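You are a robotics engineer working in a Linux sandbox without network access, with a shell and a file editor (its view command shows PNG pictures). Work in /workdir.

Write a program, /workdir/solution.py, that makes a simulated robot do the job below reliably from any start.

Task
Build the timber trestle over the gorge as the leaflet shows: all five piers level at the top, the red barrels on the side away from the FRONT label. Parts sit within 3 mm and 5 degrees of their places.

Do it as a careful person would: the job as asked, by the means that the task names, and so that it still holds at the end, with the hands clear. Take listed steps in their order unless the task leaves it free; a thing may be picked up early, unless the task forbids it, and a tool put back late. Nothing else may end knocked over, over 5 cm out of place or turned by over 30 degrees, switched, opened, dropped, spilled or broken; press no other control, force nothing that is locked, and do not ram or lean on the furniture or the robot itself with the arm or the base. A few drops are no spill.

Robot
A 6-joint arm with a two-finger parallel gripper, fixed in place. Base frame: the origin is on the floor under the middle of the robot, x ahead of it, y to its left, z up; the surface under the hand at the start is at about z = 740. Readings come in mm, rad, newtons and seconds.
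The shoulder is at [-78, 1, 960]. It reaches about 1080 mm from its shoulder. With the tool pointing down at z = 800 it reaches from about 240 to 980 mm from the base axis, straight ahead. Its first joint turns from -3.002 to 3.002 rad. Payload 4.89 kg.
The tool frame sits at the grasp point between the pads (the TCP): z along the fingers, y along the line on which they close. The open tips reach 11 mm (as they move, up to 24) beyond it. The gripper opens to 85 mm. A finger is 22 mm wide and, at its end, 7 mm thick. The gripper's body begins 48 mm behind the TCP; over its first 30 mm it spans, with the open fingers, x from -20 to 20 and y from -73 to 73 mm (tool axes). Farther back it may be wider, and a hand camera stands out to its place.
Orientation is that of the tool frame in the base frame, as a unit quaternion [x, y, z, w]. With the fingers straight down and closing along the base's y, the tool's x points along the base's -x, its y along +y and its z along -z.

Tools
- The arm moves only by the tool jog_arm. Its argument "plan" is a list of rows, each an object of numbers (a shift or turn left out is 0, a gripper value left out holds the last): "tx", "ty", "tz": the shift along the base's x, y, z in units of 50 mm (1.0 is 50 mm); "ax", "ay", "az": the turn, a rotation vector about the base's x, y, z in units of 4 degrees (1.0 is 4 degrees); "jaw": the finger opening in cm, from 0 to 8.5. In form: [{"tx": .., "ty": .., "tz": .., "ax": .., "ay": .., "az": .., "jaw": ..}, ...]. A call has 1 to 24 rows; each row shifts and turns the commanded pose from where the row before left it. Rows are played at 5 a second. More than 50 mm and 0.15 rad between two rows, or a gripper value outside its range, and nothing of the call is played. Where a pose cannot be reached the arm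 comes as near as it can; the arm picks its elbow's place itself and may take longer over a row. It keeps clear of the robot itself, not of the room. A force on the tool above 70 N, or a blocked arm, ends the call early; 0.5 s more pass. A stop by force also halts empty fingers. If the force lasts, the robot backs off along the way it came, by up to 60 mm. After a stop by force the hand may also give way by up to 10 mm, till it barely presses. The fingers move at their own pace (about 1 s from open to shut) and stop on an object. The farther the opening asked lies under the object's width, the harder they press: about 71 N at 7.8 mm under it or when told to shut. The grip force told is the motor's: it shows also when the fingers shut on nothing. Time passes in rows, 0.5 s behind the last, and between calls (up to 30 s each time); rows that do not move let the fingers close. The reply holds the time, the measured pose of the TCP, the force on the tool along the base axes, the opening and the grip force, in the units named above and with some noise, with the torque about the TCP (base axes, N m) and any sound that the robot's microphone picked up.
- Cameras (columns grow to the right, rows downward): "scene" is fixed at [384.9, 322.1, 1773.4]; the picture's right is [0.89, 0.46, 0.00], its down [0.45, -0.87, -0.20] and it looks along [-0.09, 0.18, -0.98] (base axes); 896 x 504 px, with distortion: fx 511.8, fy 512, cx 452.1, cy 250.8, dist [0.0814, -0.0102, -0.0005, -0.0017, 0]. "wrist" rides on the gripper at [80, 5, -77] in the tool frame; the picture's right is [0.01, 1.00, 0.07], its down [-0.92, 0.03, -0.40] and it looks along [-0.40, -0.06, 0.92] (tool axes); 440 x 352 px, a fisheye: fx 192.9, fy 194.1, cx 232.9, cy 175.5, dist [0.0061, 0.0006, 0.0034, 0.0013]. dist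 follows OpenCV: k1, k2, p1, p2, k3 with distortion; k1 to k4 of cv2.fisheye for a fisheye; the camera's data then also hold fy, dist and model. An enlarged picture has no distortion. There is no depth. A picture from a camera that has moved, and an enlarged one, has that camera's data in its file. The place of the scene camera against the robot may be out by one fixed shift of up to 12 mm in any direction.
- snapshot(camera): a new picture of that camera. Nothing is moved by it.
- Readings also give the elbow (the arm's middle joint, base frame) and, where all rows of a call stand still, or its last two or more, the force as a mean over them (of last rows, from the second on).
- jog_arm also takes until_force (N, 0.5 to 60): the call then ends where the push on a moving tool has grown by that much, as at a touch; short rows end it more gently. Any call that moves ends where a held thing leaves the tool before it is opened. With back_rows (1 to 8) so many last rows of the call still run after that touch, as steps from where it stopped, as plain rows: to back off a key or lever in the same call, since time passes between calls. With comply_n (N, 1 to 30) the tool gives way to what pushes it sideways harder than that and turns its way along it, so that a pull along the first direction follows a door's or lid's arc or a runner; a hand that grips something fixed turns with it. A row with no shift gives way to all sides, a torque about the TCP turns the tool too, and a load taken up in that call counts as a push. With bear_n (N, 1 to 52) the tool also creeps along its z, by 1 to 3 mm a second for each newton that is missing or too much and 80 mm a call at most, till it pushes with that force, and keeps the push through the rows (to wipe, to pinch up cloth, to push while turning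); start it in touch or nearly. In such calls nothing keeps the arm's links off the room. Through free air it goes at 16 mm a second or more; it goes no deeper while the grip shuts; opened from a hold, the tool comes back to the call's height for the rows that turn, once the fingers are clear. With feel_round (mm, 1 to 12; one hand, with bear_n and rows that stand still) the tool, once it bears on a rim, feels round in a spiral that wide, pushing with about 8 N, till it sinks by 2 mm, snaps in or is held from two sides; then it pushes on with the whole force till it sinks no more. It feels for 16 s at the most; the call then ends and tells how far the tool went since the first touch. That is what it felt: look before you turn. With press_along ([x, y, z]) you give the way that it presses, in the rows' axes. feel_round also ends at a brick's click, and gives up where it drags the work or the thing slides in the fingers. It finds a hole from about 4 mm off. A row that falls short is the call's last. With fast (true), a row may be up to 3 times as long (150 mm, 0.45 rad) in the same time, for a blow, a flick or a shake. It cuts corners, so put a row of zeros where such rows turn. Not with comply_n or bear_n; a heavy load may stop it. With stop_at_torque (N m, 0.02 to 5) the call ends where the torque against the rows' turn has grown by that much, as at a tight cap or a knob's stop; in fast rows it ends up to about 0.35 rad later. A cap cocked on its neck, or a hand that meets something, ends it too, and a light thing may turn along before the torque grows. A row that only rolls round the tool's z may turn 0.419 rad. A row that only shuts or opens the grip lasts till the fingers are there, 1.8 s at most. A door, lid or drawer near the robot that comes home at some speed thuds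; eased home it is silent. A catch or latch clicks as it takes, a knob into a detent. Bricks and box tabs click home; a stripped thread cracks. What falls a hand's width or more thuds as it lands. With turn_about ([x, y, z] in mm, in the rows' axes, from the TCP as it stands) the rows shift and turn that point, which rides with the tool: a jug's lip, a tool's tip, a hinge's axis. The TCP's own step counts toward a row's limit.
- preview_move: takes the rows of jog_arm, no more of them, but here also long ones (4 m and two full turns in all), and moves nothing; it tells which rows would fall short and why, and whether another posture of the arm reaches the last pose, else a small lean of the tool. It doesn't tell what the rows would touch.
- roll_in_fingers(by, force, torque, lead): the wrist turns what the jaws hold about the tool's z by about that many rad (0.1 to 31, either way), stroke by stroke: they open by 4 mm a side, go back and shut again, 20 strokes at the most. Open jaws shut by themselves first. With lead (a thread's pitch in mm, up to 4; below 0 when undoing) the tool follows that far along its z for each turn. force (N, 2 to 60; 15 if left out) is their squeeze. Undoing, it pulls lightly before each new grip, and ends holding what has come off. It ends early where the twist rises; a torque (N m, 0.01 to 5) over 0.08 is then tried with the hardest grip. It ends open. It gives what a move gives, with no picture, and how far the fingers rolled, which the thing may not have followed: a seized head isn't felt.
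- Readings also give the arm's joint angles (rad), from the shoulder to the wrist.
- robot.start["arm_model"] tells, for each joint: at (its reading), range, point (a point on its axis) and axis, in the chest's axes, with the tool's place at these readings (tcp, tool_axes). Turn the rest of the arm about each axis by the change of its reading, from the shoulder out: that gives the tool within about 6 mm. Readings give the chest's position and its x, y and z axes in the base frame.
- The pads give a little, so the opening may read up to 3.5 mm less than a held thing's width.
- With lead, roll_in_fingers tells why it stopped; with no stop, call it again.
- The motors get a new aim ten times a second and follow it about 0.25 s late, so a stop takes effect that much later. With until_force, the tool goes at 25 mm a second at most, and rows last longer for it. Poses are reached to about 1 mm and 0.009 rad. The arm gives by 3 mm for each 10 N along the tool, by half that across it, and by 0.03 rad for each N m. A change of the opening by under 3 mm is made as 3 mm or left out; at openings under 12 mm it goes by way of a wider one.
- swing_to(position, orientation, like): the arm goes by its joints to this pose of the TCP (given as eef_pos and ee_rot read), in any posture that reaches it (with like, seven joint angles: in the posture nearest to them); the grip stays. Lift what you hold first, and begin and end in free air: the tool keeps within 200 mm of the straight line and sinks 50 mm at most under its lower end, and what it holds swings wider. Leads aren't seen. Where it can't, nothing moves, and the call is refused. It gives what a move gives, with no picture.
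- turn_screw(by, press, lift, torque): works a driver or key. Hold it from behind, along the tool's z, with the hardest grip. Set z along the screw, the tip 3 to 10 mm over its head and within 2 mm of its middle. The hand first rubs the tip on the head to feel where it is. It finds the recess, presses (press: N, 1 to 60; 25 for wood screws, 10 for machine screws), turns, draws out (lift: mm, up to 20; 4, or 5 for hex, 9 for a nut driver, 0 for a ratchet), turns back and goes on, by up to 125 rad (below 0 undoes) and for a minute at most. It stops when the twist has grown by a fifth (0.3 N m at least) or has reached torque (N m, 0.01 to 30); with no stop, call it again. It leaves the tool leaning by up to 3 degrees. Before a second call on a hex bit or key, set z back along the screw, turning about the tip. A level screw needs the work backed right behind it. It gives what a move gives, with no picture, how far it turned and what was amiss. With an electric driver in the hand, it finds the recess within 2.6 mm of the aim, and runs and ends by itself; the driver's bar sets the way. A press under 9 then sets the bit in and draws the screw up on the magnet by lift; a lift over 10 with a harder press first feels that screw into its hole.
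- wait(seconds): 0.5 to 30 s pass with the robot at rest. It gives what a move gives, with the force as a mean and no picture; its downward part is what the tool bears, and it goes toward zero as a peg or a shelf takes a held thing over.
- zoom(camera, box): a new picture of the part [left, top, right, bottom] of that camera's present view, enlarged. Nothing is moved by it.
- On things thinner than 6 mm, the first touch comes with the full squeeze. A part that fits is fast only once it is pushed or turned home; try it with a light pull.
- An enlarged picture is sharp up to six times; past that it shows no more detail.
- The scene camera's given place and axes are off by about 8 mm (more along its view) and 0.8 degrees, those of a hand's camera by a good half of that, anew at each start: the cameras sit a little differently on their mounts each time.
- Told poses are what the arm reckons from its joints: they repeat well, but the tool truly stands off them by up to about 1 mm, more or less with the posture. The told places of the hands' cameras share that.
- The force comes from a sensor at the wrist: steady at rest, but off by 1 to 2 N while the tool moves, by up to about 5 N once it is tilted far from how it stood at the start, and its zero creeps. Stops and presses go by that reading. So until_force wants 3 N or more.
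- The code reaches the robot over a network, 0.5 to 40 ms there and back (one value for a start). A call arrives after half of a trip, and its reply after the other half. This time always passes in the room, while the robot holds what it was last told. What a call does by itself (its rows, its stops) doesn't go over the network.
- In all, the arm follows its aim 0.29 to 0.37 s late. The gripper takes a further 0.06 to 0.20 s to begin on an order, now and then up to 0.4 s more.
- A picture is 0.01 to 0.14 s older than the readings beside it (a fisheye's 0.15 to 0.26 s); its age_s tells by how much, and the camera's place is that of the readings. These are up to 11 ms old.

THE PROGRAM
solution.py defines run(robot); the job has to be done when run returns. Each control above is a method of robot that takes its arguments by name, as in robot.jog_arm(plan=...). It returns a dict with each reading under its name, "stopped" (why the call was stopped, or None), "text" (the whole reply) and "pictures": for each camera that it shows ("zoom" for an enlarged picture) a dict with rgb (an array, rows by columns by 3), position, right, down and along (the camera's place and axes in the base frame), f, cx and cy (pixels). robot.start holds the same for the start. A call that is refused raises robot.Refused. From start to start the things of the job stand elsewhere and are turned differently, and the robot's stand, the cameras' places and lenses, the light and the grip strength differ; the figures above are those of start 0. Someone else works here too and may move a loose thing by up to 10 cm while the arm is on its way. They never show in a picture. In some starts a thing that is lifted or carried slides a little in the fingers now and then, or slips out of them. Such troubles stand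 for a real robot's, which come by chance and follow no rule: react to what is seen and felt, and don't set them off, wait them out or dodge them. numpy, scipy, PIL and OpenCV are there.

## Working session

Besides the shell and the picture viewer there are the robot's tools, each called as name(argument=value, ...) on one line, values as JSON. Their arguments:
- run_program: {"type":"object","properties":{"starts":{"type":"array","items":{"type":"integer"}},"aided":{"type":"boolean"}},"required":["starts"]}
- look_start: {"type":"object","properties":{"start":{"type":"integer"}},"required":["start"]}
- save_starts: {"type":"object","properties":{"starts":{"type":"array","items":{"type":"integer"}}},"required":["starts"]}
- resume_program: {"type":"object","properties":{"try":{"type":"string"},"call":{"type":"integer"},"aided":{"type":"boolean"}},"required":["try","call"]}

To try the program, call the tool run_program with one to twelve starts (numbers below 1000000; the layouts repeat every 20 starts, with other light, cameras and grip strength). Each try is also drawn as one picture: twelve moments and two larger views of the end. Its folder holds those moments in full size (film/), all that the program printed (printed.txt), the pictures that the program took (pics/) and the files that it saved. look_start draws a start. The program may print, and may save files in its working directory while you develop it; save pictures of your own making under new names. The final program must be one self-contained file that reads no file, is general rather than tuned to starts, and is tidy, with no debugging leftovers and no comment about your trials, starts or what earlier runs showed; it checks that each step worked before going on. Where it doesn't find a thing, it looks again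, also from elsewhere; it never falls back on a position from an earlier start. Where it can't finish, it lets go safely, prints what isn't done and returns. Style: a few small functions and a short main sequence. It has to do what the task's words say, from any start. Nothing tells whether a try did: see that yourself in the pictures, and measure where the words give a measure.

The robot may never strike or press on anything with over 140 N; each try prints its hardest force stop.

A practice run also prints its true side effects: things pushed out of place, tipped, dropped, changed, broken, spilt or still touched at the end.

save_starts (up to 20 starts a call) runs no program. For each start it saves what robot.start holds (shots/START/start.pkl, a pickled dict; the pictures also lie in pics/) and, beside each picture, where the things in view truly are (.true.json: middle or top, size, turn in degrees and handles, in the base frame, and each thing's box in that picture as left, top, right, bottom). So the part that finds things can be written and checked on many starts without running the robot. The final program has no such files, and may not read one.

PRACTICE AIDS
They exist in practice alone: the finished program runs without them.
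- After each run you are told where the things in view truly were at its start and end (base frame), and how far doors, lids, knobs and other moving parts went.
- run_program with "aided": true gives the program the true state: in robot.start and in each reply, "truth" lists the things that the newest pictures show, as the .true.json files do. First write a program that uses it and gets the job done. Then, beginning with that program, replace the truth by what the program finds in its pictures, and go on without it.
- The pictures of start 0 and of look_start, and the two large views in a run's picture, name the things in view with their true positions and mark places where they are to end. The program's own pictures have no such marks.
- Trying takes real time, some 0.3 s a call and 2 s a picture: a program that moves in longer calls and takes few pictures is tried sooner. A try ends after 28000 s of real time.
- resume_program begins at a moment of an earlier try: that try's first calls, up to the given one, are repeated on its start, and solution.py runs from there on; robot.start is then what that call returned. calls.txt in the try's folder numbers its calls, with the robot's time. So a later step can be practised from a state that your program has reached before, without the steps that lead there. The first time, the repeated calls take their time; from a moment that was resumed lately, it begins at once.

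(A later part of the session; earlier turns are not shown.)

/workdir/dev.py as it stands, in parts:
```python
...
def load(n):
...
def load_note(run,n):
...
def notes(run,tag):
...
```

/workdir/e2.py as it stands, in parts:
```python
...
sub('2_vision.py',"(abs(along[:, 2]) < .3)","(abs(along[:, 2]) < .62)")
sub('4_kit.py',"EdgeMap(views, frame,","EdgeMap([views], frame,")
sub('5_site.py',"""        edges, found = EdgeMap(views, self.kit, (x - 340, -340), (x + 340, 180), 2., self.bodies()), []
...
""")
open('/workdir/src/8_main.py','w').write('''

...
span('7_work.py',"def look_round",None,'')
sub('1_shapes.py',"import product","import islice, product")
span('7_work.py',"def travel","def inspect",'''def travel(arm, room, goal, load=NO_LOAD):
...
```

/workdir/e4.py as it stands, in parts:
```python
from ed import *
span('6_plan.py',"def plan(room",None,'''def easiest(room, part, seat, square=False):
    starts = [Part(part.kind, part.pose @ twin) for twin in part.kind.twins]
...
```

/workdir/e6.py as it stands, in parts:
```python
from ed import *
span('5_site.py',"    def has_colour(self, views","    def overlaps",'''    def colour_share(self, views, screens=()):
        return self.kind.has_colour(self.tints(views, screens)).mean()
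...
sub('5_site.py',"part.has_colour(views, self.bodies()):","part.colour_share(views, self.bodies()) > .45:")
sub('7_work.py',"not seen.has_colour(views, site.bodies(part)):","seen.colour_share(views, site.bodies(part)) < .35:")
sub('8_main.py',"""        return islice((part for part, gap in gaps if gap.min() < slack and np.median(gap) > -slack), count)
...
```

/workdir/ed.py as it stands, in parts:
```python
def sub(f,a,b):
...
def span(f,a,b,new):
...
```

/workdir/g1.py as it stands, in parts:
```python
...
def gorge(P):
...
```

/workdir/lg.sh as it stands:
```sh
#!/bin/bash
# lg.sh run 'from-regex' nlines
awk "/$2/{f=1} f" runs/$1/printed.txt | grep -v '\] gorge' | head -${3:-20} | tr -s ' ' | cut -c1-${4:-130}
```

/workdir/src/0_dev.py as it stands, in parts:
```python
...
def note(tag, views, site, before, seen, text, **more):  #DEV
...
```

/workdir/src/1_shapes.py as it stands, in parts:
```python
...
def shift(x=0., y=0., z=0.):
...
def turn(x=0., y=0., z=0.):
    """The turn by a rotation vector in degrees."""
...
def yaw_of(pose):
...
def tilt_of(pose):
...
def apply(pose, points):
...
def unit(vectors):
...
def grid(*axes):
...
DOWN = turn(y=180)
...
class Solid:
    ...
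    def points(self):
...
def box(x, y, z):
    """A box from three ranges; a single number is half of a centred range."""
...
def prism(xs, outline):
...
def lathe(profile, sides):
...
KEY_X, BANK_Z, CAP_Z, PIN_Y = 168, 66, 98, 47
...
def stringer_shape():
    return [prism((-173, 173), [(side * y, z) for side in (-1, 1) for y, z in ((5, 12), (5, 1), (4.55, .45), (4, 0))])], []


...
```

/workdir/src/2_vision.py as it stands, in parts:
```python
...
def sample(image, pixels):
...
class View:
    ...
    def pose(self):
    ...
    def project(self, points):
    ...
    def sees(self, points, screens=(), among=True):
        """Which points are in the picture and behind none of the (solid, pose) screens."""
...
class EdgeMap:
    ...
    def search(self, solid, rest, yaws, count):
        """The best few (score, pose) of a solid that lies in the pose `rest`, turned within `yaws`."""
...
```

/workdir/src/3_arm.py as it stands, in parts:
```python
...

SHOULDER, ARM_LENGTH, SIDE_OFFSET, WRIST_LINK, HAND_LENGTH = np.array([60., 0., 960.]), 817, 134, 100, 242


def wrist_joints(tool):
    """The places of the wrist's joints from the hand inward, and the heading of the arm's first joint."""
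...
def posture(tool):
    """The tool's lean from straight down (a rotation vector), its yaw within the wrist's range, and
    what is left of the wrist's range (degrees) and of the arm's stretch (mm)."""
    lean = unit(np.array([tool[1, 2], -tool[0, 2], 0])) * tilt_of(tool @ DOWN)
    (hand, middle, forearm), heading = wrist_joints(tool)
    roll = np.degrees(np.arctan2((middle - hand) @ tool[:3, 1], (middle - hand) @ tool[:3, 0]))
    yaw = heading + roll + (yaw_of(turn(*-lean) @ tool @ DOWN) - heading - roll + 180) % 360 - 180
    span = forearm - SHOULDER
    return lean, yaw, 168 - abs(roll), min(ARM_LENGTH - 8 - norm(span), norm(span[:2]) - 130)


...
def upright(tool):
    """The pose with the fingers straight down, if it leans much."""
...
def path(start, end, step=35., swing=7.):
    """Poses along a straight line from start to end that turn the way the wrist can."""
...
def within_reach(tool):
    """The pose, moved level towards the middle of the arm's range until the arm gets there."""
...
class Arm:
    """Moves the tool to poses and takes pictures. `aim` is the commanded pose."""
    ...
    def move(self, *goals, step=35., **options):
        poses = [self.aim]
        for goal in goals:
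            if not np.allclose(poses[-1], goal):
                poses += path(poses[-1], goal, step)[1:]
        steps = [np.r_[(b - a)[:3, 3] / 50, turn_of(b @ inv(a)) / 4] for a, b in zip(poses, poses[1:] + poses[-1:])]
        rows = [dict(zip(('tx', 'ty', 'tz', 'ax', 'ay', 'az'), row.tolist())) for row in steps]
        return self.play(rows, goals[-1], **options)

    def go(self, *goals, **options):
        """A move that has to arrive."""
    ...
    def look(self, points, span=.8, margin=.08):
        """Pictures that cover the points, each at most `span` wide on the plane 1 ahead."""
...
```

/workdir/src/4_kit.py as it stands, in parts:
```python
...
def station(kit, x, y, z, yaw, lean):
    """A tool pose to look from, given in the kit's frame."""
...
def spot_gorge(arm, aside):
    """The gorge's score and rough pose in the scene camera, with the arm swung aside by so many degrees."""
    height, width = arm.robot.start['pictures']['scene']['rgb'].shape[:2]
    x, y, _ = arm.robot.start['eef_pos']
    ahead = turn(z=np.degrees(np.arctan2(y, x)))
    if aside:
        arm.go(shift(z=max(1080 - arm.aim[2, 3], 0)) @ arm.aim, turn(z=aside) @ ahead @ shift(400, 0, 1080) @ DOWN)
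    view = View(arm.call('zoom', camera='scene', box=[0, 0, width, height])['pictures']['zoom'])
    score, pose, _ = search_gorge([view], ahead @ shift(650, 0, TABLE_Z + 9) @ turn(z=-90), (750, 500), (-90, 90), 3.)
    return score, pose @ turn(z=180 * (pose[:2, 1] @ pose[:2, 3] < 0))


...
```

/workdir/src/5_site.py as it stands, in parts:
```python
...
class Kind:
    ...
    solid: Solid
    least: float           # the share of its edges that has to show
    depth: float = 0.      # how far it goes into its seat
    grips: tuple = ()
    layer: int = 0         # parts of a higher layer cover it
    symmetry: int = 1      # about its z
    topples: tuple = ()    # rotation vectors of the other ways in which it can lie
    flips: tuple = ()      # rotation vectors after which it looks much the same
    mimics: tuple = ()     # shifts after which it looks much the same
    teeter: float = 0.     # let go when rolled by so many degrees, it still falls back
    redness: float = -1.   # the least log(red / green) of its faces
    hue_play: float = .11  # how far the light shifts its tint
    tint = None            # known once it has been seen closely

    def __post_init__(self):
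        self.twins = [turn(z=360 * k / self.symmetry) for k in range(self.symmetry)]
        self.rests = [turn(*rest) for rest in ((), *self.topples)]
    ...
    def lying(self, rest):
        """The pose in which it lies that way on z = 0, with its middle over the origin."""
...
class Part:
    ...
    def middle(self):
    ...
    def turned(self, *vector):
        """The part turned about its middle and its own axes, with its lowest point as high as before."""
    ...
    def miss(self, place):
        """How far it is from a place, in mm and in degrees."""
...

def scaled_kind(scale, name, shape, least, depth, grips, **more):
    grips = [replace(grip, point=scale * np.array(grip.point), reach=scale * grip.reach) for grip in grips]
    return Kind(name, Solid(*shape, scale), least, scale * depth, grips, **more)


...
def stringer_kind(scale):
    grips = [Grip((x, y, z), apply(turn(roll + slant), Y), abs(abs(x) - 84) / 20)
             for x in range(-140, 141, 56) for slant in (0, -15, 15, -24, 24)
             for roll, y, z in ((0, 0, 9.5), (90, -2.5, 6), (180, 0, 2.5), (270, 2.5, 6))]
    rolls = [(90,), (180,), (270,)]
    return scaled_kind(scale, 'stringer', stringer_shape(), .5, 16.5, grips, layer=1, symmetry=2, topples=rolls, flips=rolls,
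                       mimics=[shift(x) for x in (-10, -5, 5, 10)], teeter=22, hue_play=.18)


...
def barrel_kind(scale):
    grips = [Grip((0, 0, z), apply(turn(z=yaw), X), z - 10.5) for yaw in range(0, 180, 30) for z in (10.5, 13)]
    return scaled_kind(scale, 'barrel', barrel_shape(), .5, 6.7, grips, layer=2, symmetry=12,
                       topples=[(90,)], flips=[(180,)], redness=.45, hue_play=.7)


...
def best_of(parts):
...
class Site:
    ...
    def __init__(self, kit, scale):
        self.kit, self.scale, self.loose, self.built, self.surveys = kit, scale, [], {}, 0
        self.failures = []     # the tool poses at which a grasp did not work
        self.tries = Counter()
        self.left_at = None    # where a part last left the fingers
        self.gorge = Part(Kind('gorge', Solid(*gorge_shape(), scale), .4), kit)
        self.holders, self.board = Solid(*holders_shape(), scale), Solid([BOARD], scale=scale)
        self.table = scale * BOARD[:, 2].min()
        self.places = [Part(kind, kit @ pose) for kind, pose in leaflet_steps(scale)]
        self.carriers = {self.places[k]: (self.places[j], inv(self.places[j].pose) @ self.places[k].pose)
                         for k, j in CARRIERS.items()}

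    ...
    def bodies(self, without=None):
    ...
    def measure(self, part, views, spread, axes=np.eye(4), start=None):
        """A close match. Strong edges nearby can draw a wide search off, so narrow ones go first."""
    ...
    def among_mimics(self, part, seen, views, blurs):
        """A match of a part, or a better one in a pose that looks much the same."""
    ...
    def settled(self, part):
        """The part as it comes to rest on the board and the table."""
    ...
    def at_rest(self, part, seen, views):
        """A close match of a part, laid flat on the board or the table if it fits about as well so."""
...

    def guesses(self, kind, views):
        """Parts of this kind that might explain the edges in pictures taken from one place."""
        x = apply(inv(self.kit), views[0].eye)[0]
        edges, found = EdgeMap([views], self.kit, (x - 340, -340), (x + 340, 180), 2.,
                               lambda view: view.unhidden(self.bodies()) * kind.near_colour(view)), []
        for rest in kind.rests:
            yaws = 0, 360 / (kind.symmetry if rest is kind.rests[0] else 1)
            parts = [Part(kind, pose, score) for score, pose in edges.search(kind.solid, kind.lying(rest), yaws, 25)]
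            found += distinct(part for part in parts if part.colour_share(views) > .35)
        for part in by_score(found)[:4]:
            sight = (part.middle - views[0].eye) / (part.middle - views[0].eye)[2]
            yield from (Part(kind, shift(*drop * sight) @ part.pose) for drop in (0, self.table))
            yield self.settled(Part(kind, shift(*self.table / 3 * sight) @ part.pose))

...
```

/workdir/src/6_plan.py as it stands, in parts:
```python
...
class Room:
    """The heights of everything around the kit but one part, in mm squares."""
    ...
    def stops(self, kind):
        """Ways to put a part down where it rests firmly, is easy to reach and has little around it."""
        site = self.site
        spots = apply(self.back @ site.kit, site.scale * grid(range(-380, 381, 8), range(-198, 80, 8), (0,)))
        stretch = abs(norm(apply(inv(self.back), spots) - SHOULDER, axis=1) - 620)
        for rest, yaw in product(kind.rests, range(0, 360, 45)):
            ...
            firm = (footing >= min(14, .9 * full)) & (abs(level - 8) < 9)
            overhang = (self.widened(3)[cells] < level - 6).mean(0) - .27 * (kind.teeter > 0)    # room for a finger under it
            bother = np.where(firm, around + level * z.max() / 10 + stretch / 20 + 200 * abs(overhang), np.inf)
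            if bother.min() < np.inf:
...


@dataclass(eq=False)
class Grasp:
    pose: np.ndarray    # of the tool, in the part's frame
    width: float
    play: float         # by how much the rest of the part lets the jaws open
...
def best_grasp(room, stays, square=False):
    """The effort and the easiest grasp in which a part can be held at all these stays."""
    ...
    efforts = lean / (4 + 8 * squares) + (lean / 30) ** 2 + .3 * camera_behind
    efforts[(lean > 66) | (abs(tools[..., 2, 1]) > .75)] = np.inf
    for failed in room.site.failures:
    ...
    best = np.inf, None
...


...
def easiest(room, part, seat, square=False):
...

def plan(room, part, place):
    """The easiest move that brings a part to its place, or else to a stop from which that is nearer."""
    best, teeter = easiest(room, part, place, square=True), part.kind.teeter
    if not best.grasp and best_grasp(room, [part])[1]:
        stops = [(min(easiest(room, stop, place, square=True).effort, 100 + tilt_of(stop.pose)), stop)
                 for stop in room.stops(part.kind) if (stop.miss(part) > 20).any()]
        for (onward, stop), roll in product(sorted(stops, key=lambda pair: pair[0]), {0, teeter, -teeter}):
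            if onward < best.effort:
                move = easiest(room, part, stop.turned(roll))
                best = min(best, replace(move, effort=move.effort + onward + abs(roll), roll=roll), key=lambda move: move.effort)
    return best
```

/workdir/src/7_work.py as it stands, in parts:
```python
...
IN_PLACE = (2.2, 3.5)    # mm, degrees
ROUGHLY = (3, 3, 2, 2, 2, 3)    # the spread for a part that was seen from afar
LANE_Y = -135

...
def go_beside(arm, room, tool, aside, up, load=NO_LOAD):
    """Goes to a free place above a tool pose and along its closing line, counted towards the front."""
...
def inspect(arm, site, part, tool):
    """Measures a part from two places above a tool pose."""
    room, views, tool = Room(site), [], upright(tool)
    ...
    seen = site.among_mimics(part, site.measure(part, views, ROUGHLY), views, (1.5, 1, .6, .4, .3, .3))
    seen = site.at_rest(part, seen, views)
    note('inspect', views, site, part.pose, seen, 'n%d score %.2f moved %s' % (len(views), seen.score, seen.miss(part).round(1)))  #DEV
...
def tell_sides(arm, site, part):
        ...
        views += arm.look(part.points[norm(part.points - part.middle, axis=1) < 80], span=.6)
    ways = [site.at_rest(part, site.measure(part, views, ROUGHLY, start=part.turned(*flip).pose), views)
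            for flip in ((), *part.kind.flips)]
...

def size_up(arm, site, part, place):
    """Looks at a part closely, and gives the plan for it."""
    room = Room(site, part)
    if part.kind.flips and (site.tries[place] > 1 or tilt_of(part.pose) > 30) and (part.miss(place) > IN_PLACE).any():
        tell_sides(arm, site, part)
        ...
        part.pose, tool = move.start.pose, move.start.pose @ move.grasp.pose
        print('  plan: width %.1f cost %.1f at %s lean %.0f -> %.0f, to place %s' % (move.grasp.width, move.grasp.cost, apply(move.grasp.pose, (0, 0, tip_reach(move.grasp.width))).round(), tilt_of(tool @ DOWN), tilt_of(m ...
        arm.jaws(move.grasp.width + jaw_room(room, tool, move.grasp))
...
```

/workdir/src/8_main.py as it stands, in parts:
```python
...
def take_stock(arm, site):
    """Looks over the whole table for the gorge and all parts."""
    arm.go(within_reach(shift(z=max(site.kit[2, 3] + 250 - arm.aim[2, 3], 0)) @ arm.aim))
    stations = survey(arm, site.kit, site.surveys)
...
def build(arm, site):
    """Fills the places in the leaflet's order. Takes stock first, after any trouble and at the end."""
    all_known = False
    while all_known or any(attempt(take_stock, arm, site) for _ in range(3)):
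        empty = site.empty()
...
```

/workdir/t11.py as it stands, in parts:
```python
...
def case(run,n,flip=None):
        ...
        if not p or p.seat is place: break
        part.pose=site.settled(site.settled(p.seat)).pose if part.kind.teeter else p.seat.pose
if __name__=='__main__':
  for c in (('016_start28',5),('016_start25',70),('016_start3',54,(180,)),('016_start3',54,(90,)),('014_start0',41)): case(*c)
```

View /workdir/v/a.png

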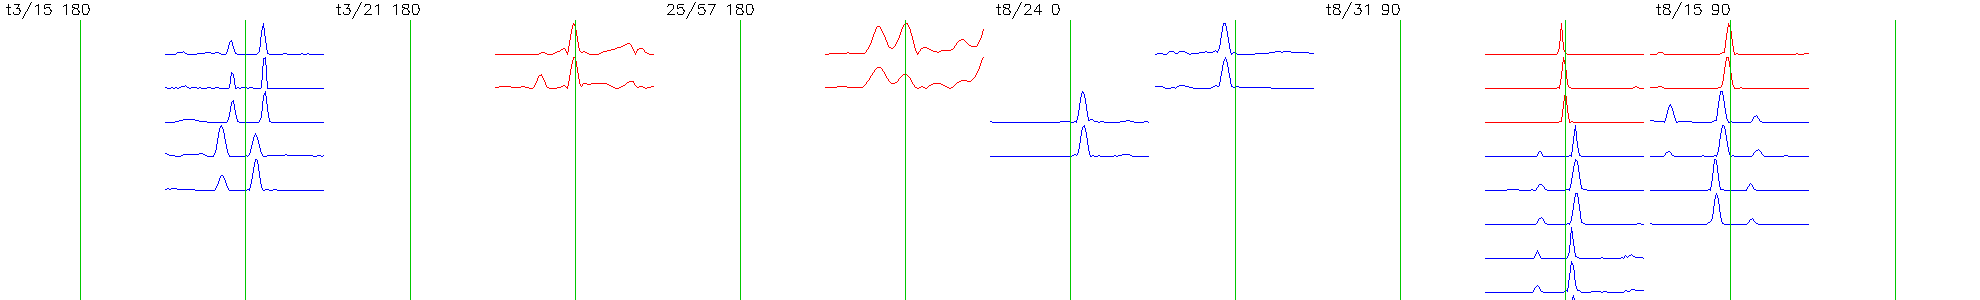

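```bash
cd /workdir && export OMP_NUM_THREADS=1 OPENBLAS_NUM_THREADS=1 && awk '/deck/{f=1} /barrel|stringer/{if($0!~/missing/)f=0} f&&/mimics/' runs/01[5-8]_*/printed.txt | tr -d '\n' | sed 's/mimics/|/g; s/0\.//g'; echo; python3 - <<'EOF'
from ed import *
sub('1_shapes.py',"[prism((-173, 173), [(side * y, z) for side in (-1, 1) for y, z in ((5, 12), (5, 1), (4.55, .45), (4, 0))])], []","[np.vstack([box(173 - inset, 5 - inset, (z,)) for inset, z in ((0, 12), (0, 1.2), (.54, .54), (1.2, 0))])], []")
sub('5_site.py','''    mimics: tuple = ()     # shifts''','''    clues: object = None   # gives votes for or against its lying the way up that it seems to
    mimics: tuple = ()     # shifts''')
sub('5_site.py','''def scaled_kind(''','''def bevel_clues(part, view, screens):
    """A stringer's lower corners are bevelled: they show two lines where the upper ones show one."""
    length, side, top = part.kind.solid.corners.max(0)
    for y, z in product((-1, 1), (-1, 1)):
        line = apply(part.pose, grid(np.arange(-length, length), (y * side,), (max(z * top, 0),)))
        facing = (unit(apply(inv(part.pose), view.eye)[1:]) * (y, z)).min() > .3
        line = line[view.sees(line, screens, facing & (norm(line - view.eye, axis=1) < 240))]
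        if len(line) > 30:
            across = np.arange(-3.5, 3.5, .1)[:, None] * unit(np.cross(line[0] - view.eye, part.pose[:3, 0]))
            steps = abs(np.diff(np.sqrt(sample(view.rgb, view.project(line[:, None] + across)).mean((0, 2)))))
            first = steps[20:50].argmax() + 20
            second = steps[abs(abs(np.arange(len(steps)) - first) - 16.5) < 3].max()
            yield z * max(1 - second / (.12 * steps[first]), -1)


def hole_clues(part, view, screens):
    """A barrel's lower end has a dark hole in the middle."""
    for end in (-1, 1):
        z = max(end * part.kind.solid.corners[:, 2].max(), 0)
        rings = apply(part.pose, lathe([(1, z), (4.5, z)], 12))
        if end * unit(apply(inv(part.pose), view.eye))[2] > .35 and view.sees(rings, screens).all():
            inner, outer = sample(view.rgb, view.project(rings.reshape(12, 2, 3))).mean((0, 2))
            yield end * np.clip(6 * (inner / outer - .85), -1, 1)


def scaled_kind(''')
sub('5_site.py','abs(abs(x) - 84) / 20)','abs(abs(x) - 84) / 20 + abs(slant) / 4)')
sub('5_site.py','''stringer_shape(), .5, 16.5, grips, layer=1, symmetry=2, topples=rolls, flips=rolls,
                       mimics=[shift(x) for x in (-10, -5, 5, 10)], teeter=22, hue_play=.18)''','''stringer_shape(), .47, 16.5, grips, layer=1, symmetry=2, topples=rolls, flips=rolls,
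                       clues=bevel_clues, mimics=[shift(*side * way) for side in (-1, 1) for way in (5 * X, 10 * X, 3 * Y, 3 * Z)],
                       teeter=21, hue_play=.18)''')
sub('5_site.py','flips=[(180,)], redness','flips=[(180,)], clues=hole_clues, redness')
sub('5_site.py','''    def guesses(self''','''    def right_way_up(self, part, views):
        """The match of a part or of one of its flips that fits best and has the most clues for it."""
        def likelihood(way):
            votes = [vote for view in views for vote in part.kind.clues(way, view, self.bodies(part))]
            print('   t%.0f %.2f %+.1f/%d' % (tilt_of(way.pose), way.score, sum(votes), len(votes)), end='')  #DEV
            return way.score + .1 * sum(votes) / (len(votes) + .5) + .01 * way.pose[2, 2]

        starts = [part.turned(*flip).pose for flip in ((), *part.kind.flips)]
        return max((self.at_rest(part, self.measure(part, views, (3, 3, 2, 8, 2, 3), start, start), views) for start in starts),
                   key=likelihood)

    def guesses(self''')
span('7_work.py','    ways = [site.at_rest','def size_up','''    before = part.pose  #DEV
    part.pose = site.right_way_up(part, views).pose
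    note('sides', views, site, before, part, '-> %.0f' % tilt_of(part.pose))  #DEV


''')
sub('7_work.py','ROUGHLY = (3, 3, 2, 2, 2, 3)    # the spread for a part that was seen from afar\n','')
span('7_work.py','''    """Measures a part from two places''','    seen = site.at_rest','''    """Measures a part from two places above a tool pose; a long one from two above each end."""
    room, views, tool = Room(site), [], upright(tool)
    along = apply(inv(tool), part.points)[:, 0]
    near, far = tool @ shift(max(along.max() - 100, 0)), tool @ shift(along.min() - 30)
    for end, aside, up in ((far, -45, 60), (far, 50, 70), (near, 55, 75), (near, -40, 55))[2 * (np.ptp(along) < 250):]:
        go_beside(arm, room, end, aside, up)
        views += arm.look(part.points[abs(apply(inv(end), part.points)[:, 0] - 60) < 150])
    seen = site.among_mimics(part, site.measure(part, views, (3, 3, 2, 2, 2, 3)), views, (1.5, 1, .6, .4, .3, .3))
''')
sub('6_plan.py','''            overhang = (self.widened(3)[cells] < level - 6).mean(0) - .27 * (kind.teeter > 0)    # room for a finger under it
''','''            overhang = (self.widened(3)[cells] < level - 6).mean(0)
''')
sub('6_plan.py','200 * abs(overhang)','100 * overhang')
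sub('6_plan.py','''

@dataclass(eq=False)
class Grasp''','''
    def ledges(self, kind):
        """Ways to lay a stringer from bank to bank in front of the piers, where a finger can be under it."""
        spot = self.site.gorge.pose @ shift(0, -47.5 * self.site.scale, (BANK_Z + .5) * self.site.scale)
        return [Part(kind, spot @ kind.lying(rest)) for rest in kind.rests if kind.teeter]


@dataclass(eq=False)
class Grasp''')
sub('6_plan.py','efforts[(lean > 66) | (abs(tools[..., 2, 1]) > .75)] = np.inf','efforts[lean > 69.5] = np.inf')
span('6_plan.py','def plan(',None,'''def plan(room, part, place):
    """The easiest move that brings a part to its place, or else to a stop from which that is nearer."""
    best, kind = easiest(room, part, place, square=True), part.kind
    if not best.grasp and best_grasp(room, [part])[1]:
        stops = [*product(room.stops(kind), [0]), *product(room.ledges(kind), [kind.teeter, -kind.teeter])]
        onward = {stop: min(easiest(room, stop, place, square=True).effort, 100 + tilt_of(stop.pose)) for stop, _ in stops}
        for stop, roll in sorted(stops, key=lambda pair: onward[pair[0]]):
            if onward[stop] < best.effort and (stop.miss(part) > 20).any():
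                move = easiest(room, part, stop.turned(roll), square=roll != 0)
                best = min(best, replace(move, effort=move.effort + onward[stop], roll=roll), key=lambda move: move.effort)
    return best
''')
s=open('t11.py').read().replace("site.settled(site.settled(p.seat)).pose if part.kind.teeter else p.seat.pose","p.seat.turned(-p.roll).pose").replace("('016_start28',5),('016_start25',70),","").replace("('016_start3',54,(90,))","('016_start3',54,(-90,)),('018_start8',16),('018_start8',32)")
open('t11.py','w').write(s)
EOF
cat > t20.py <<'EOF'
from dev import *
for run in sys.argv[1:]:
    for n in notes(run,'sides'):
        V,site,part,D=load_note(run,n); print(run[-2:],n,end='')
        print('  -> %.0f'%tilt_of(site.right_way_up(part,V).pose))
EOF
python3 t20.py 017_start2 018_start3 018_start8 018_start5 018_start7 & python3 t11.py > o1.txt; wait; cut -c1-150 o1.txt
```

```text
  | 67 62 58 57 60  | 70 66 61 58 65  | 78 69 64 66 70  | 65 64 59 58 61  | 70 64 56 56 65  | 67 65 58 56 64  | 56 51 53 52 52  | 62 55 48 49 56  | 65 58 48 49 58  | 65 57 49 50 58  | 65 57 49 49 59  | 74 60 67 64 68  | 68 61 55 54 63  | 68 64 59 57 59  | 70 62 54 55 67  | 62 58 53 53 58  | 69 68 60 59 63
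t2 15   t0 0.76 +2.8/3   t180 0.62 -2.7/3  -> 0
t2 20   t90 0.76 +0.6/1   t90 0.70 -0.5/1  -> 90
t2 24   t92 0.79 +0.0/0   t88 0.74 -0.6/1  -> 92
t2 28   t88 0.66 -0.7/1   t93 0.70 +0.8/1  -> 93
t2 32   t87 0.66 -1.7/2   t93 0.72 +2.6/3  -> 93
t2 36   t92 0.75 +2.5/3   t88 0.69 -2.5/3  -> 92
t3 15   t11 0.53 -5.0/5   t109 0.49 +4.0/4   t168 0.54 +5.0/5   t67 0.48 -5.0/5  -> 168
t3 21   t2 0.58 -1.5/2   t90 0.40 -1.4/2   t180 0.50 +1.4/2   t72 0.39 +1.0/4  -> 180
t3 26   t1 0.62 -1.8/2   t87 0.46 -1.7/2   t179 0.65 +1.7/2   t77 0.40 +1.3/2  -> 179
t3 30   t2 0.64 -1.9/2   t83 0.44 +2.0/2   t179 0.66 +1.9/2   t91 0.43 -1.9/2  -> 179
t8 15   t95 0.57 -4.8/6   t6 0.39 -2.4/6   t90 0.69 +5.1/6   t175 0.48 +4.4/6  -> 90
t8 19   t79 0.63 +3.5/4   t17 0.45 -0.5/4   t103 0.62 -3.5/4   t165 0.57 +2.4/4  -> 79
t8 24   t0 0.69 +2.2/4   t89 0.50 +3.2/4   t179 0.73 -2.0/4   t81 0.53 +2.8/4  -> 0
t8 27   t90 0.44 +8.3/9   t0 0.30 -3.7/8   t86 0.54 -7.4/8   t164 0.54 +7.9/8  -> 164
t8 31   t90 0.68 +7.5/9   t1 0.47 -2.4/8   t96 0.53 -6.8/10   t180 0.40 +2.4/8  -> 90
t5 12   t180 0.60 -2.4/4   t87 0.50 +3.4/4   t0 0.68 +2.5/4   t87 0.55 +2.7/4  -> 0
t5 16   t11 0.13 -2.0/2   t90 0.10 +0.0/4   t176 0.16 +4.0/4   t88 0.15 +0.0/4  -> 176
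t5 20   t0 0.66 +2.2/4   t88 0.50 +3.3/4   t180 0.63 -2.1/4   t88 0.54 +2.0/4  -> 0
t5 26   t87 0.49 -0.4/4   t179 0.58 -2.5/4   t88 0.44 +3.5/4   t0 0.64 +2.7/4  -> 0
t5 30   t178 0.58 -2.6/4   t87 0.49 +2.7/4   t1 0.61 +2.7/4   t86 0.51 +2.1/4  -> 1
t5 34   t0 0.66 +1.3/4   t90 0.43 -0.1/4   t180 0.63 -1.3/4   t76 0.48 +1.1/2  -> 0
t7 15   t12 0.64 +1.5/2   t89 0.49 +1.4/2   t168 0.60 -1.6/2   t76 0.44 +0.0/4  -> 12
t7 21   t99 0.55 -1.7/2   t169 0.66 +0.6/2   t79 0.51 +1.6/2   t1 0.65 +1.7/2  -> 1
t7 25   t0 0.49 +1.6/2   t76 0.55 +2.0/4   t176 0.55 -1.6/2   t105 0.57 -1.7/2  -> 76
t7 30   t90 0.44 -0.9/4   t179 0.58 -3.1/6   t79 0.58 +2.9/4   t0 0.56 +2.0/4  -> 79
016_start3 54
stringer [ -6. -97.   5.] eff 25.9 cost 0.0 w 11.8 sq 1 at [83.  4.  6.] lean 0 69 6 14 (array([ -1., -47.,  72.]), 21) 0.08 12.2s
stringer [ -1. -47.  71.] eff 1.9 cost 0.0 w 9.8 sq 1 at [-83.   0.   3.] lean 0 0 14 6 place 0.03 0.1s
016_start3 54
stringer [ -6. -97.   6.] eff 212.8 cost 0.0 w 9.8 sq 1 at [83. -0.  9.] lean 0 69 10 14 (array([ -1., -47.,  72.]), 111) 0.04 17.5s
stringer [ -1. -47.  70.] eff 24.3 cost 0.0 w 11.8 sq 1 at [83.  4.  6.] lean 0 69 14 14 (array([ -1., -47.,  72.]), 21) 0.04 8.7s
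stringer [ -1. -47.  71.] eff 1.9 cost 0.0 w 9.8 sq 1 at [-83.   0.   3.] lean 0 0 14 6 place 0.04 0.1s
018_start8 16
stringer [  1. -57.  24.] eff 125.5 cost 1.5 w 11.5 sq 1 at [-81.   1.   6.] lean 4 69 14 6 (array([ -0., -46.,  71.]), 21) 0.04 35.5s
stringer [ -0. -46.  70.] eff 99.7 cost 0.0 w 9.6 sq 1 at [-81.   0.   3.] lean 0 0 14 14 (array([-319., -183.,    6.]), 0) 0.03 22.8s
stringer [-319. -183.    6.] eff 100.0 cost 0.0 w 9.6 sq 1 at [-81.   0.   3.] lean 0 0 14 14 (array([-219., -190.,    6.]), 0) 0.03 21.4s
stringer [-219. -190.    6.] eff 99.8 cost 0.0 w 9.6 sq 1 at [-81.   0.   3.] lean 0 0 14 14 (array([-319., -183.,    6.]), 0) 0.03 21.1s
018_start8 32
stringer [ 197. -182.    4.] eff 127.2 cost 3.5 w 11.5 sq 1 at [81.  1.  6.] lean 0 69 6 14 (array([ -1., -46.,  71.]), 21) 0.04 23.4s
stringer [ -1. -46.  70.] eff 99.5 cost 0.0 w 9.6 sq 1 at [-81.   0.   3.] lean 0 0 14 14 (array([-258.,  -90.,    6.]), 0) 0.04 19.9s
stringer [-258.  -90.    6.] eff 99.8 cost 0.0 w 9.6 sq 1 at [-81.   0.   3.] lean 0 0 14 14 (array([ -35., -137.,    6.]), 0) 0.04 18.9s
stringer [ -35. -137.    6.] eff 99.5 cost 0.0 w 9.6 sq 1 at [-81.   0.   3.] lean 0 0 14 14 (array([-258.,  -90.,    6.]), 0) 0.04 18.9s
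014_start0 41
stringer [  6. -85.   5.] eff 19.0 cost 5.2 w 11.0 sq 0 at [-80.  -1.   6.] lean 15 15 6 14 (array([ 353., -173.,    6.]), 0) 0.03 19.7s
stringer [ 353. -173.    6.] eff 0.0 cost 0.0 w 9.5 sq 1 at [-80.   0.   3.] lean 0 0 14 14 place 0.03 0.1s
```

```bash
cd /workdir && for s in 5 7; do ./lg.sh 018_start$s 'practice' 140 110 | egrep 'sides|miss|plan|inspect|Trouble' | sed 's/plan: width//; s/score//; s/inspect n./insp/; s/ cost.*lean//' | head -36| tr '\n' ';'; echo; done; tail -12 runs/018_start5/calls.txt | cut -c1-150
```

```text
Trouble: practice drop;missing [] [('deck', [268.0, -111.0, 7.0], 0, 0.59), ('stringer', [-12.0, -91.0, 4.0], 10, 0.7), ('stringer', ; [16] sides t10 0.13 t94 0.12 t168 0.14 t90 0.10;  9.6 10 -> 0, to place [0. 0.]; [17] insp  0.06 moved [1.1 0.5];Trouble: it is not where it was;missing [] [('stringer', [13.0, -165.0, 6.0], 0, 0.71)]; [20] sides t0 0.64 t84 0.51 t180 0.61 t87 0.52;  9.6 0 -> 0, to place [0. 0.]; [21] insp  0.72 moved [1.3 0.1]; [24] insp  0.57 moved [0.4 1.1]; miss [0.5 1.1]; [26] sides t88 0.46 t179 0.57 t88 0.41 t0 0.58;  9.6 0 -> 0, to place [0. 0.]; [27] insp  0.55 moved [1.1 0.1];Trouble: it is not where it was;missing [] [('stringer', [253.0, -223.0, -3.0], 180, 0.53)]; [30] sides t178 0.58 t87 0.46 t0 0.55 t88 0.45;  9.6 0 -> 0, to place [0. 0.]; [31] insp  0.58 moved [0.9 0.1];Trouble: practice drop;missing [] [('stringer', [16.0, -144.0, 4.0], 12, 0.67)]; [34] sides t13 0.45 t98 0.46 t180 0.62 t76 0.44;  11.7 24 -> 44, to place [221. 118.]; [35] insp  0.73 moved [0.3 0.1]; [36] insp  0.55 moved [2.9 4.8];Trouble: it is not where it was;Trouble: the arm fell short;Trouble: the arm fell short;Trouble: the arm fell short;
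Trouble: practice drop;missing [] [('stringer', [-4.0, -58.0, 39.0], 12, 0.65)]; [15] sides t12 0.63 t89 0.46 t168 0.60 t84 0.42;  9.3 12 -> 0, to place [0. 0.]; [16] insp  0.78 moved [1.7 0.5]; [19] insp  0.79 moved [0.5 0.2]; miss [0.4 0.2]; [21] sides t91 0.60 t180 0.59 t90 0.45 t0 0.59;  9.3 0 -> 0, to place [0. 0.]; [22] insp  0.88 moved [0.6 0. ];Trouble: practice drop;missing [] [('stringer', [17.0, -133.0, 6.0], 1, 0.74)]; [25] sides t0 0.49 t90 0.47 t180 0.45 t90 0.51;  12.8 24 -> 44, to place [296. 92.]; [26] insp  0.72 moved [2.9 9.9];  11.1 10 -> 0, to place [286. 120.]; [27] insp  0.77 moved [0.7 1.3]; [29] insp  0.73 moved [1.7 0.9]; miss [285.7 119.4]; [30] sides t88 0.49 t180 0.53 t81 0.55 t0 0.56;  9.3 0 -> 0, to place [0. 0.]; [31] insp  0.81 moved [0.6 0.2]; [34] insp  0.74 moved [0.4 0.6]; miss [0.5 0.6];  52.9 0 -> 0, to place [0. 0.]; [36] insp  0.73 moved [0.2 0.4];Trouble: practice drop;missing [] [('deck', [-85.0, -125.0, 7.0], 0, 0.64)];  52.9 0 -> 0, to place [0. 0.]; [39] insp  0.72 moved [0.5 0.5]; [42] insp  0.70 moved [0.5 0.2]; miss [0.5 0.2];  52.9 40 -> 40, to place [0. 0.]; [44] insp  0.74 moved [1.3 1.6];Trouble: practice drop;missing [] [('deck', [86.0, -135.0, 6.0], 0, 0.65)];
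510 626.8 s jog_arm
511 628.5 s jog_arm
512 629.7 s jog_arm
513 631.1 s jog_arm
514 632.0 s jog_arm
515 632.8 s jog_arm
516 634.4 s jog_arm
517 635.3 s jog_arm
518 636.1 s jog_arm
519 637.8 s jog_arm
520 638.6 s jog_arm
521 639.4 s jog_arm
```

```bash
cd /workdir && export OMP_NUM_THREADS=1 && python3 -c "
from dev import *
for n in (35,36):
  V,site,part,D=load_note('018_start5',n)
  for v in (V[0],V[-1]): T=v.screens[0][1]; print(T[:3,3].round(), [np.round(x) for x in posture(T)])
print(site.kit[:3,3],yaw_of(site.kit))
for c in range(3):
  T=station(site.kit,400+(0,40,-40)[c],-10,310,90,-7); print(T[:3,3].round(), [np.round(x) for x in posture(T)])
"; ls runs/018_start5/film | tail -4
```

```text
[284. 345. 860.] [array([0., 0., 0.]), np.float64(-8.0), np.float64(122.0), np.float64(160.0)]
[298. 439. 839.] [array([-0.,  0.,  0.]), np.float64(-8.0), np.float64(114.0), np.float64(252.0)]
[233. 243. 854.] [array([-0.,  0.,  0.]), np.float64(36.0), np.float64(159.0), np.float64(38.0)]
[176. 319. 834.] [array([-0.,  0.,  0.]), np.float64(36.0), np.float64(158.0), np.float64(83.0)]
[377.97273035 523.9937376  755.27393228] -8.217659113251534
[ 739.  435. 1065.] [array([-7.,  1.,  0.]), np.float64(82.0), np.float64(111.0), np.float64(12.0)]
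[ 752.  415. 1065.] [array([-7.,  1.,  0.]), np.float64(82.0), np.float64(110.0), np.float64(12.0)]
[ 725.  457. 1065.] [array([-7.,  1.,  0.]), np.float64(82.0), np.float64(113.0), np.float64(11.0)]
08_354s.png
09_442s.png
10_530s.png
11_639s.png
```

```bash
cd /workdir && python3 -c "
import pickle
s=pickle.load(open('shots/5/start.pkl','rb')); m=s['arm_model']
print([ (j['at'],j['range']) for j in m['joints']] if 'joints' in m else m)
"; cat > solution.py <<'EOF'
import numpy as np
def run(robot):
    r=robot.wait(seconds=.5)
    def show(r): print(np.round(r['eef_pos']),np.round(r['joint angles'],2),r['stopped'])
    show(r)
    for k in range(3):
        r=robot.jog_arm(plan=[{'tz':.7}]*2+[{'tz':0}]); show(r)
    print(r['text'][:300])
    for d in ({'tz':1},{'tx':-.1,'ty':-.3},{'tx':.1,'ty':.3}):
        print(robot.preview_move(plan=[d]*6)['text'][:250])
EOF
```

```text
{'at': [-0.3194, -0.01763, 0.0, 1.70152, 1.68546, 1.57132, -0.31905], 'range': [[-2.96706, 2.96706], [-1.65806, 1.95477], [0.0, 0.0], [0.03491, 2.86234], [-1.15192, 4.76475], [-2.96706, 2.96706], [-3.05433, 3.05433]], 'point': [[60.0, 0.0, 0.0], [103.3, 131.0, 0.0], [103.3, 131.0, 0.0], [55.1, 9.0, 424.9], [424.9, -113.3, 380.7], [464.7, 7.3, 380.7], [559.8, -24.2, 280.9]], 'axis': [[0.0, 0.0, 1.0], [0.314, 0.9494, 0.0], [0.0, 0.0, 0.0], [0.314, 0.9494, 0.0], [-0.314, -0.9494, 0.0], [-0.9494, 0.314, -0.0016], [0.0014, -0.001, -1.0]], 'slides': [False, False, False, False, False, False, False], 'tcp': [560.0, -24.3, 138.8], 'tool_axes': [[-1.0, 0.0004, -0.0014], [0.0004, 1.0, -0.001], [0.0014, -0.001, -1.0]]}
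```

resume_program(try="018_start5", call=511)

```text
start 5: the program ran to its end; ended at 632 s after 7 calls; force stops 0; side effects: none; picture: runs/019_start5/film.png
truly, at the start (base frame, mm): shortest timber pier middle [668.0, 482.0, 777.0], turned 172.0 degrees; medium timber pier middle [87.0, 573.0, 791.0], turned -8.0 degrees; tallest timber pier middle [143.0, 558.0, 800.0], turned 172.0 degrees; tall timber pier middle [612.0, 496.0, 797.0], turned -8.0 degrees; short timber pier middle [29.0, 575.0, 783.0], turned 172.0 degrees; stone abutment middle [-16.0, 412.0, 779.0], turned -43.0 degrees; long stringer middle [596.0, 268.0, 752.0], turned -7.0 degrees; track deck middle [82.0, 471.0, 762.0], turned 172.0 degrees; red water barrel middle [36.0, 423.0, 765.0], turned -32.0 degrees; stone abutment middle [768.0, 373.0, 770.0], turned 178.0 degrees; long stringer middle [352.0, 379.0, 761.0], turned -7.0 degrees; track deck middle [627.0, 377.0, 762.0], turned 171.0 degrees; red water barrel middle [671.0, 321.0, 765.0], turned 117.0 degrees
truly, at the end (base frame, mm): shortest timber pier middle [668.0, 482.0, 777.0], turned 172.0 degrees; medium timber pier middle [87.0, 573.0, 791.0], turned -8.0 degrees; tallest timber pier middle [143.0, 558.0, 800.0], turned 172.0 degrees; tall timber pier middle [612.0, 496.0, 797.0], turned -8.0 degrees; short timber pier middle [29.0, 575.0, 783.0], turned 172.0 degrees; stone abutment middle [217.0, 548.0, 842.0], turned 171.0 degrees; long stringer middle [256.0, 348.0, 760.0], turned 36.0 degrees; track deck middle [82.0, 471.0, 762.0], turned 172.0 degrees; red water barrel middle [36.0, 423.0, 765.0], turned -32.0 degrees; stone abutment middle [537.0, 501.0, 842.0],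 turned -8.0 degrees; long stringer middle [379.0, 539.0, 856.0], turned -8.0 degrees; track deck middle [627.0, 377.0, 762.0], turned 171.0 degrees; red water barrel middle [671.0, 321.0, 765.0], turned 117.0 degrees; trestle kit board middle [369.0, 467.0, 755.0], turned -8.0 degrees; plaster gorge middle [377.0, 524.0, 790.0], turned -8.0 degrees
[176. 319. 864.] [ 0.82 -0.16  0.    2.5   2.34  1.57  0.18] None
[176. 319. 927.] [ 0.82 -0.3   0.    2.4   2.1   1.57  0.18] None
[176. 319. 926.] [ 0.82 -0.3   0.    2.4   2.09  1.57  0.18] None
[176. 319. 926.] [ 0.82 -0.3   0.    2.4   2.09  1.57  0.18] None
time_s: 632.2
eef_pos: [176.4, 319.1, 926.4]
ee_rot: [-0.312, 0.95, 0.0, -0.002]
force: [-0.3, -0.3, -0.9]
ft_torque: [0.03, -0.03, 0.01]
gripper_width: 25.5
finger_force: 0.1
joint angles: [0.815, -0.302, 0.0, 2.4, 2.094, 1.569, 0.18]
elbow: [-32.0, -86.9, 1365.9]
out of reach, approached as far as
would fall short: row 1, 2, 3, 4, 5, 6 (row 1: the arm would meet the robot's body; short by 50.0 mm and 0.0 rad; no clear posture reaches the last pose from here; it does with the tool turned by [-0.262, 0.035, 0.0] rad about the base axes)
would fall short: row 1, 2, 3, 4, 5, 6 (row 1: the arm would meet the robot's body; short by 16.0 mm and 0.0 rad; no clear posture reaches the last pose from here; it does with the tool turned by [0.035, 0.262, 0.0] rad about the base axes)
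every row is in reach
```

```bash
cd /workdir && cat src/[0-3]*.py > solution.py && cat >> solution.py <<'EOF'
import re
def run(robot):
    arm=Arm(robot)
    for z in (850,1000,1100):
      out=[]
      for h in (0,20,40,60,80,100,130):
        P=[SHOULDER*(1,1,0)+(r*np.cos(np.radians(h)),r*np.sin(np.radians(h)),z) for r in [600,*range(520,240,-14)]]
        rows=[dict(zip(('tx','ty','tz'),(d/50).tolist())) for d in np.diff([arm.tool[:3,3],*P],axis=0)]
        t=robot.preview_move(plan=rows)['text']; m=re.search(r'\(row (\d+): ([^;]*)',t)
        k=int(m[1])-2 if m else -1
        J,hd=wrist_joints(shift(*P[k])@DOWN); s=J[2]-SHOULDER; d=norm(s)
        q=np.arctan2(norm(s[:2]),s[2])-np.arccos((425**2+d*d-392**2)/850/d)
        out.append('%d:r%.0f q%.2f%s'%(hd,norm(P[k][:2]-SHOULDER[:2]),q,m[2][-2:] if m else ''))
      print(z,*out)
EOF
```

```text
(no output)
```

run_program(starts=[5], aided=true)

```text
start 5: the program ran to its end; ended at 0 s after 21 calls; force stops 0; side effects: none; picture: runs/020_start5/film.png
truly, at the start (base frame, mm): shortest timber pier middle [668.0, 482.0, 777.0], turned 172.0 degrees; medium timber pier middle [87.0, 573.0, 791.0], turned -8.0 degrees; tallest timber pier middle [143.0, 558.0, 800.0], turned 172.0 degrees; tall timber pier middle [612.0, 496.0, 797.0], turned -8.0 degrees; short timber pier middle [29.0, 575.0, 783.0], turned 172.0 degrees; stone abutment middle [-16.0, 412.0, 779.0], turned -43.0 degrees; long stringer middle [596.0, 268.0, 752.0], turned -7.0 degrees; track deck middle [82.0, 471.0, 762.0], turned 172.0 degrees; red water barrel middle [36.0, 423.0, 765.0], turned -32.0 degrees; stone abutment middle [768.0, 373.0, 770.0], turned 178.0 degrees; long stringer middle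 [352.0, 379.0, 761.0], turned -7.0 degrees; track deck middle [627.0, 377.0, 762.0], turned 171.0 degrees; red water barrel middle [671.0, 321.0, 765.0], turned 117.0 degrees
truly, at the end (base frame, mm): shortest timber pier middle [668.0, 482.0, 777.0], turned 172.0 degrees; medium timber pier middle [87.0, 573.0, 791.0], turned -8.0 degrees; tallest timber pier middle [143.0, 558.0, 800.0], turned 172.0 degrees; tall timber pier middle [612.0, 496.0, 797.0], turned -8.0 degrees; short timber pier middle [29.0, 575.0, 783.0], turned 172.0 degrees; stone abutment middle [-16.0, 412.0, 779.0], turned -43.0 degrees; long stringer middle [596.0, 268.0, 752.0], turned -7.0 degrees; track deck middle [82.0, 471.0, 762.0], turned 172.0 degrees; red water barrel middle [36.0, 423.0, 765.0], turned -32.0 degrees; stone abutment middle [768.0, 373.0, 770.0], turned 178.0 degrees; long stringer middle [352.0, 379.0, 761.0], turned -7.0 degrees; track deck middle [627.0, 377.0, 762.0], turned 171.0 degrees; red water barrel middle [671.0, 321.0, 765.0], turned 117.0 degrees
850 -31:r254 q-0.45 -11:r254 q-0.45 8:r254 q-0.45 28:r254 q-0.45 53:r296 q-0.27dy 74:r310 q-0.22dy 98:r254 q-0.45dy
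1000 -31:r254 q-0.70 -11:r254 q-0.70 8:r254 q-0.70 38:r366 q-0.32dy 59:r380 q-0.27dy 68:r254 q-0.70dy 98:r254 q-0.70dy
1100 -31:r254 q-0.70 -11:r254 q-0.70 8:r254 q-0.70 39:r380 q-0.33dy 60:r408 q-0.25dy 68:r254 q-0.70dy 98:r254 q-0.70dy
```

```bash
cd /workdir && export OMP_NUM_THREADS=1 OPENBLAS_NUM_THREADS=1 && python3 - <<'EOF'
from ed import *
sub('3_arm.py','''817, 134, 100, 242
''','''817, 134, 100, 242
FOREARM, ELBOW_LIMIT = 392, np.array([-64, 420])    # farther back, the elbow would meet the robot's body
''')
sub('3_arm.py','''    span = forearm - SHOULDER
    return lean, yaw, 168 - abs(roll), min(ARM_LENGTH - 8 - norm(span), norm(span[:2]) - 130)
''','''    span = np.array([norm((forearm - SHOULDER)[:2]), (forearm - SHOULDER)[2]])
    return lean, yaw, 168 - abs(roll), min(ARM_LENGTH - 8 - norm(span), span[0] - 130, norm(span - ELBOW_LIMIT) - FOREARM)
''')
sub('3_arm.py','''            if not np.allclose(poses[-1], goal):
                poses += path(poses[-1], goal, step)[1:]
''','''            tightest = min(path(poses[-1], goal)[1:], key=lambda pose: posture(pose)[3])
            for stage in [within_reach(tightest)] * int(posture(tightest)[3] < -10) + [goal]:
                if not np.allclose(poses[-1], stage):
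                    poses += path(poses[-1], stage, step)[1:]
''')
sub('4_kit.py','turn(z=aside) @ ahead @ shift(400, 0, 1080) @ DOWN)','within_reach(turn(z=aside) @ ahead @ shift(400, 0, 1080) @ DOWN))')
sub('5_site.py','''        for rest in kind.rests:
            yaws''','''        for rest in kind.rests[:1] if kind.topples == kind.flips else kind.rests:
            yaws''')
span('5_site.py','    def right_way_up','    def guesses','''    def right_way_up(self, part, views):
        """The best match of a part or of one of its flips, turned over if the clues speak against it."""
        def matched(start):
            return self.at_rest(part, self.measure(part, views, (3, 3, 2, 4, 2, 3), start.pose, start.pose), views)

        way = best_of(matched(part.turned(*flip)) for flip in ((), *part.kind.flips))
        votes = [vote for view in views for vote in part.kind.clues(way, view, self.bodies(part))]
        print('   t%.0f %.2f %+.1f/%d' % (tilt_of(way.pose), way.score, sum(votes), len(votes)), end='')  #DEV
        return way if sum(votes) + .5 * way.pose[2, 2] > -.1 else matched(way.turned(180))

''')
sub('7_work.py','site.tries[place] > 1 or','site.surveys > 1 or')
sub('5_site.py','''        self.tries = Counter()
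''','')
s=open('src/8_main.py').read().replace('site.tries','tries').replace("    all_known = False\n","    tries, all_known = Counter(), False\n").replace("    arm.go(within_reach(shift(z=max(site.kit","    arm.move(within_reach(shift(z=max(site.kit")
open('src/8_main.py','w').write(s)
EOF
python3 t20.py 018_start3 018_start8 018_start5 018_start7 | tr -s ' ' | tr '\n' ';'; python3 sn.py .9 018_start7 25; ./opt.sh "only=[1,2,7,8], drop=[(7,),(8,)], tries=7"
```

```text
t3 15 t168 0.54 +5.0/5 -> 168;t3 21 t2 0.58 -1.5/2 -> 179;t3 26 t179 0.65 +1.7/2 -> 179;t3 30 t179 0.66 +1.9/2 -> 179;t8 15 t90 0.69 +4.9/6 -> 90;t8 19 t79 0.63 +3.5/4 -> 79;t8 24 t179 0.73 -2.0/4 -> 0;t8 27 t173 0.55 +2.5/8 -> 173;t8 31 t90 0.68 +7.5/9 -> 90;t5 12 t0 0.68 +2.5/4 -> 0;t5 16 t176 0.16 +4.0/4 -> 176;t5 20 t0 0.66 +2.2/4 -> 0;t5 26 t0 0.64 +2.7/4 -> 0;t5 30 t1 0.61 +2.6/4 -> 1;t5 34 t0 0.66 +1.3/4 -> 0;t7 15 t12 0.64 +1.5/2 -> 12;t7 21 t1 0.65 +1.7/2 -> 1;t7 25 t76 0.55 +2.0/4 -> 76;t7 30 t179 0.59 -3.0/6 -> 0;1560 solution.py
```

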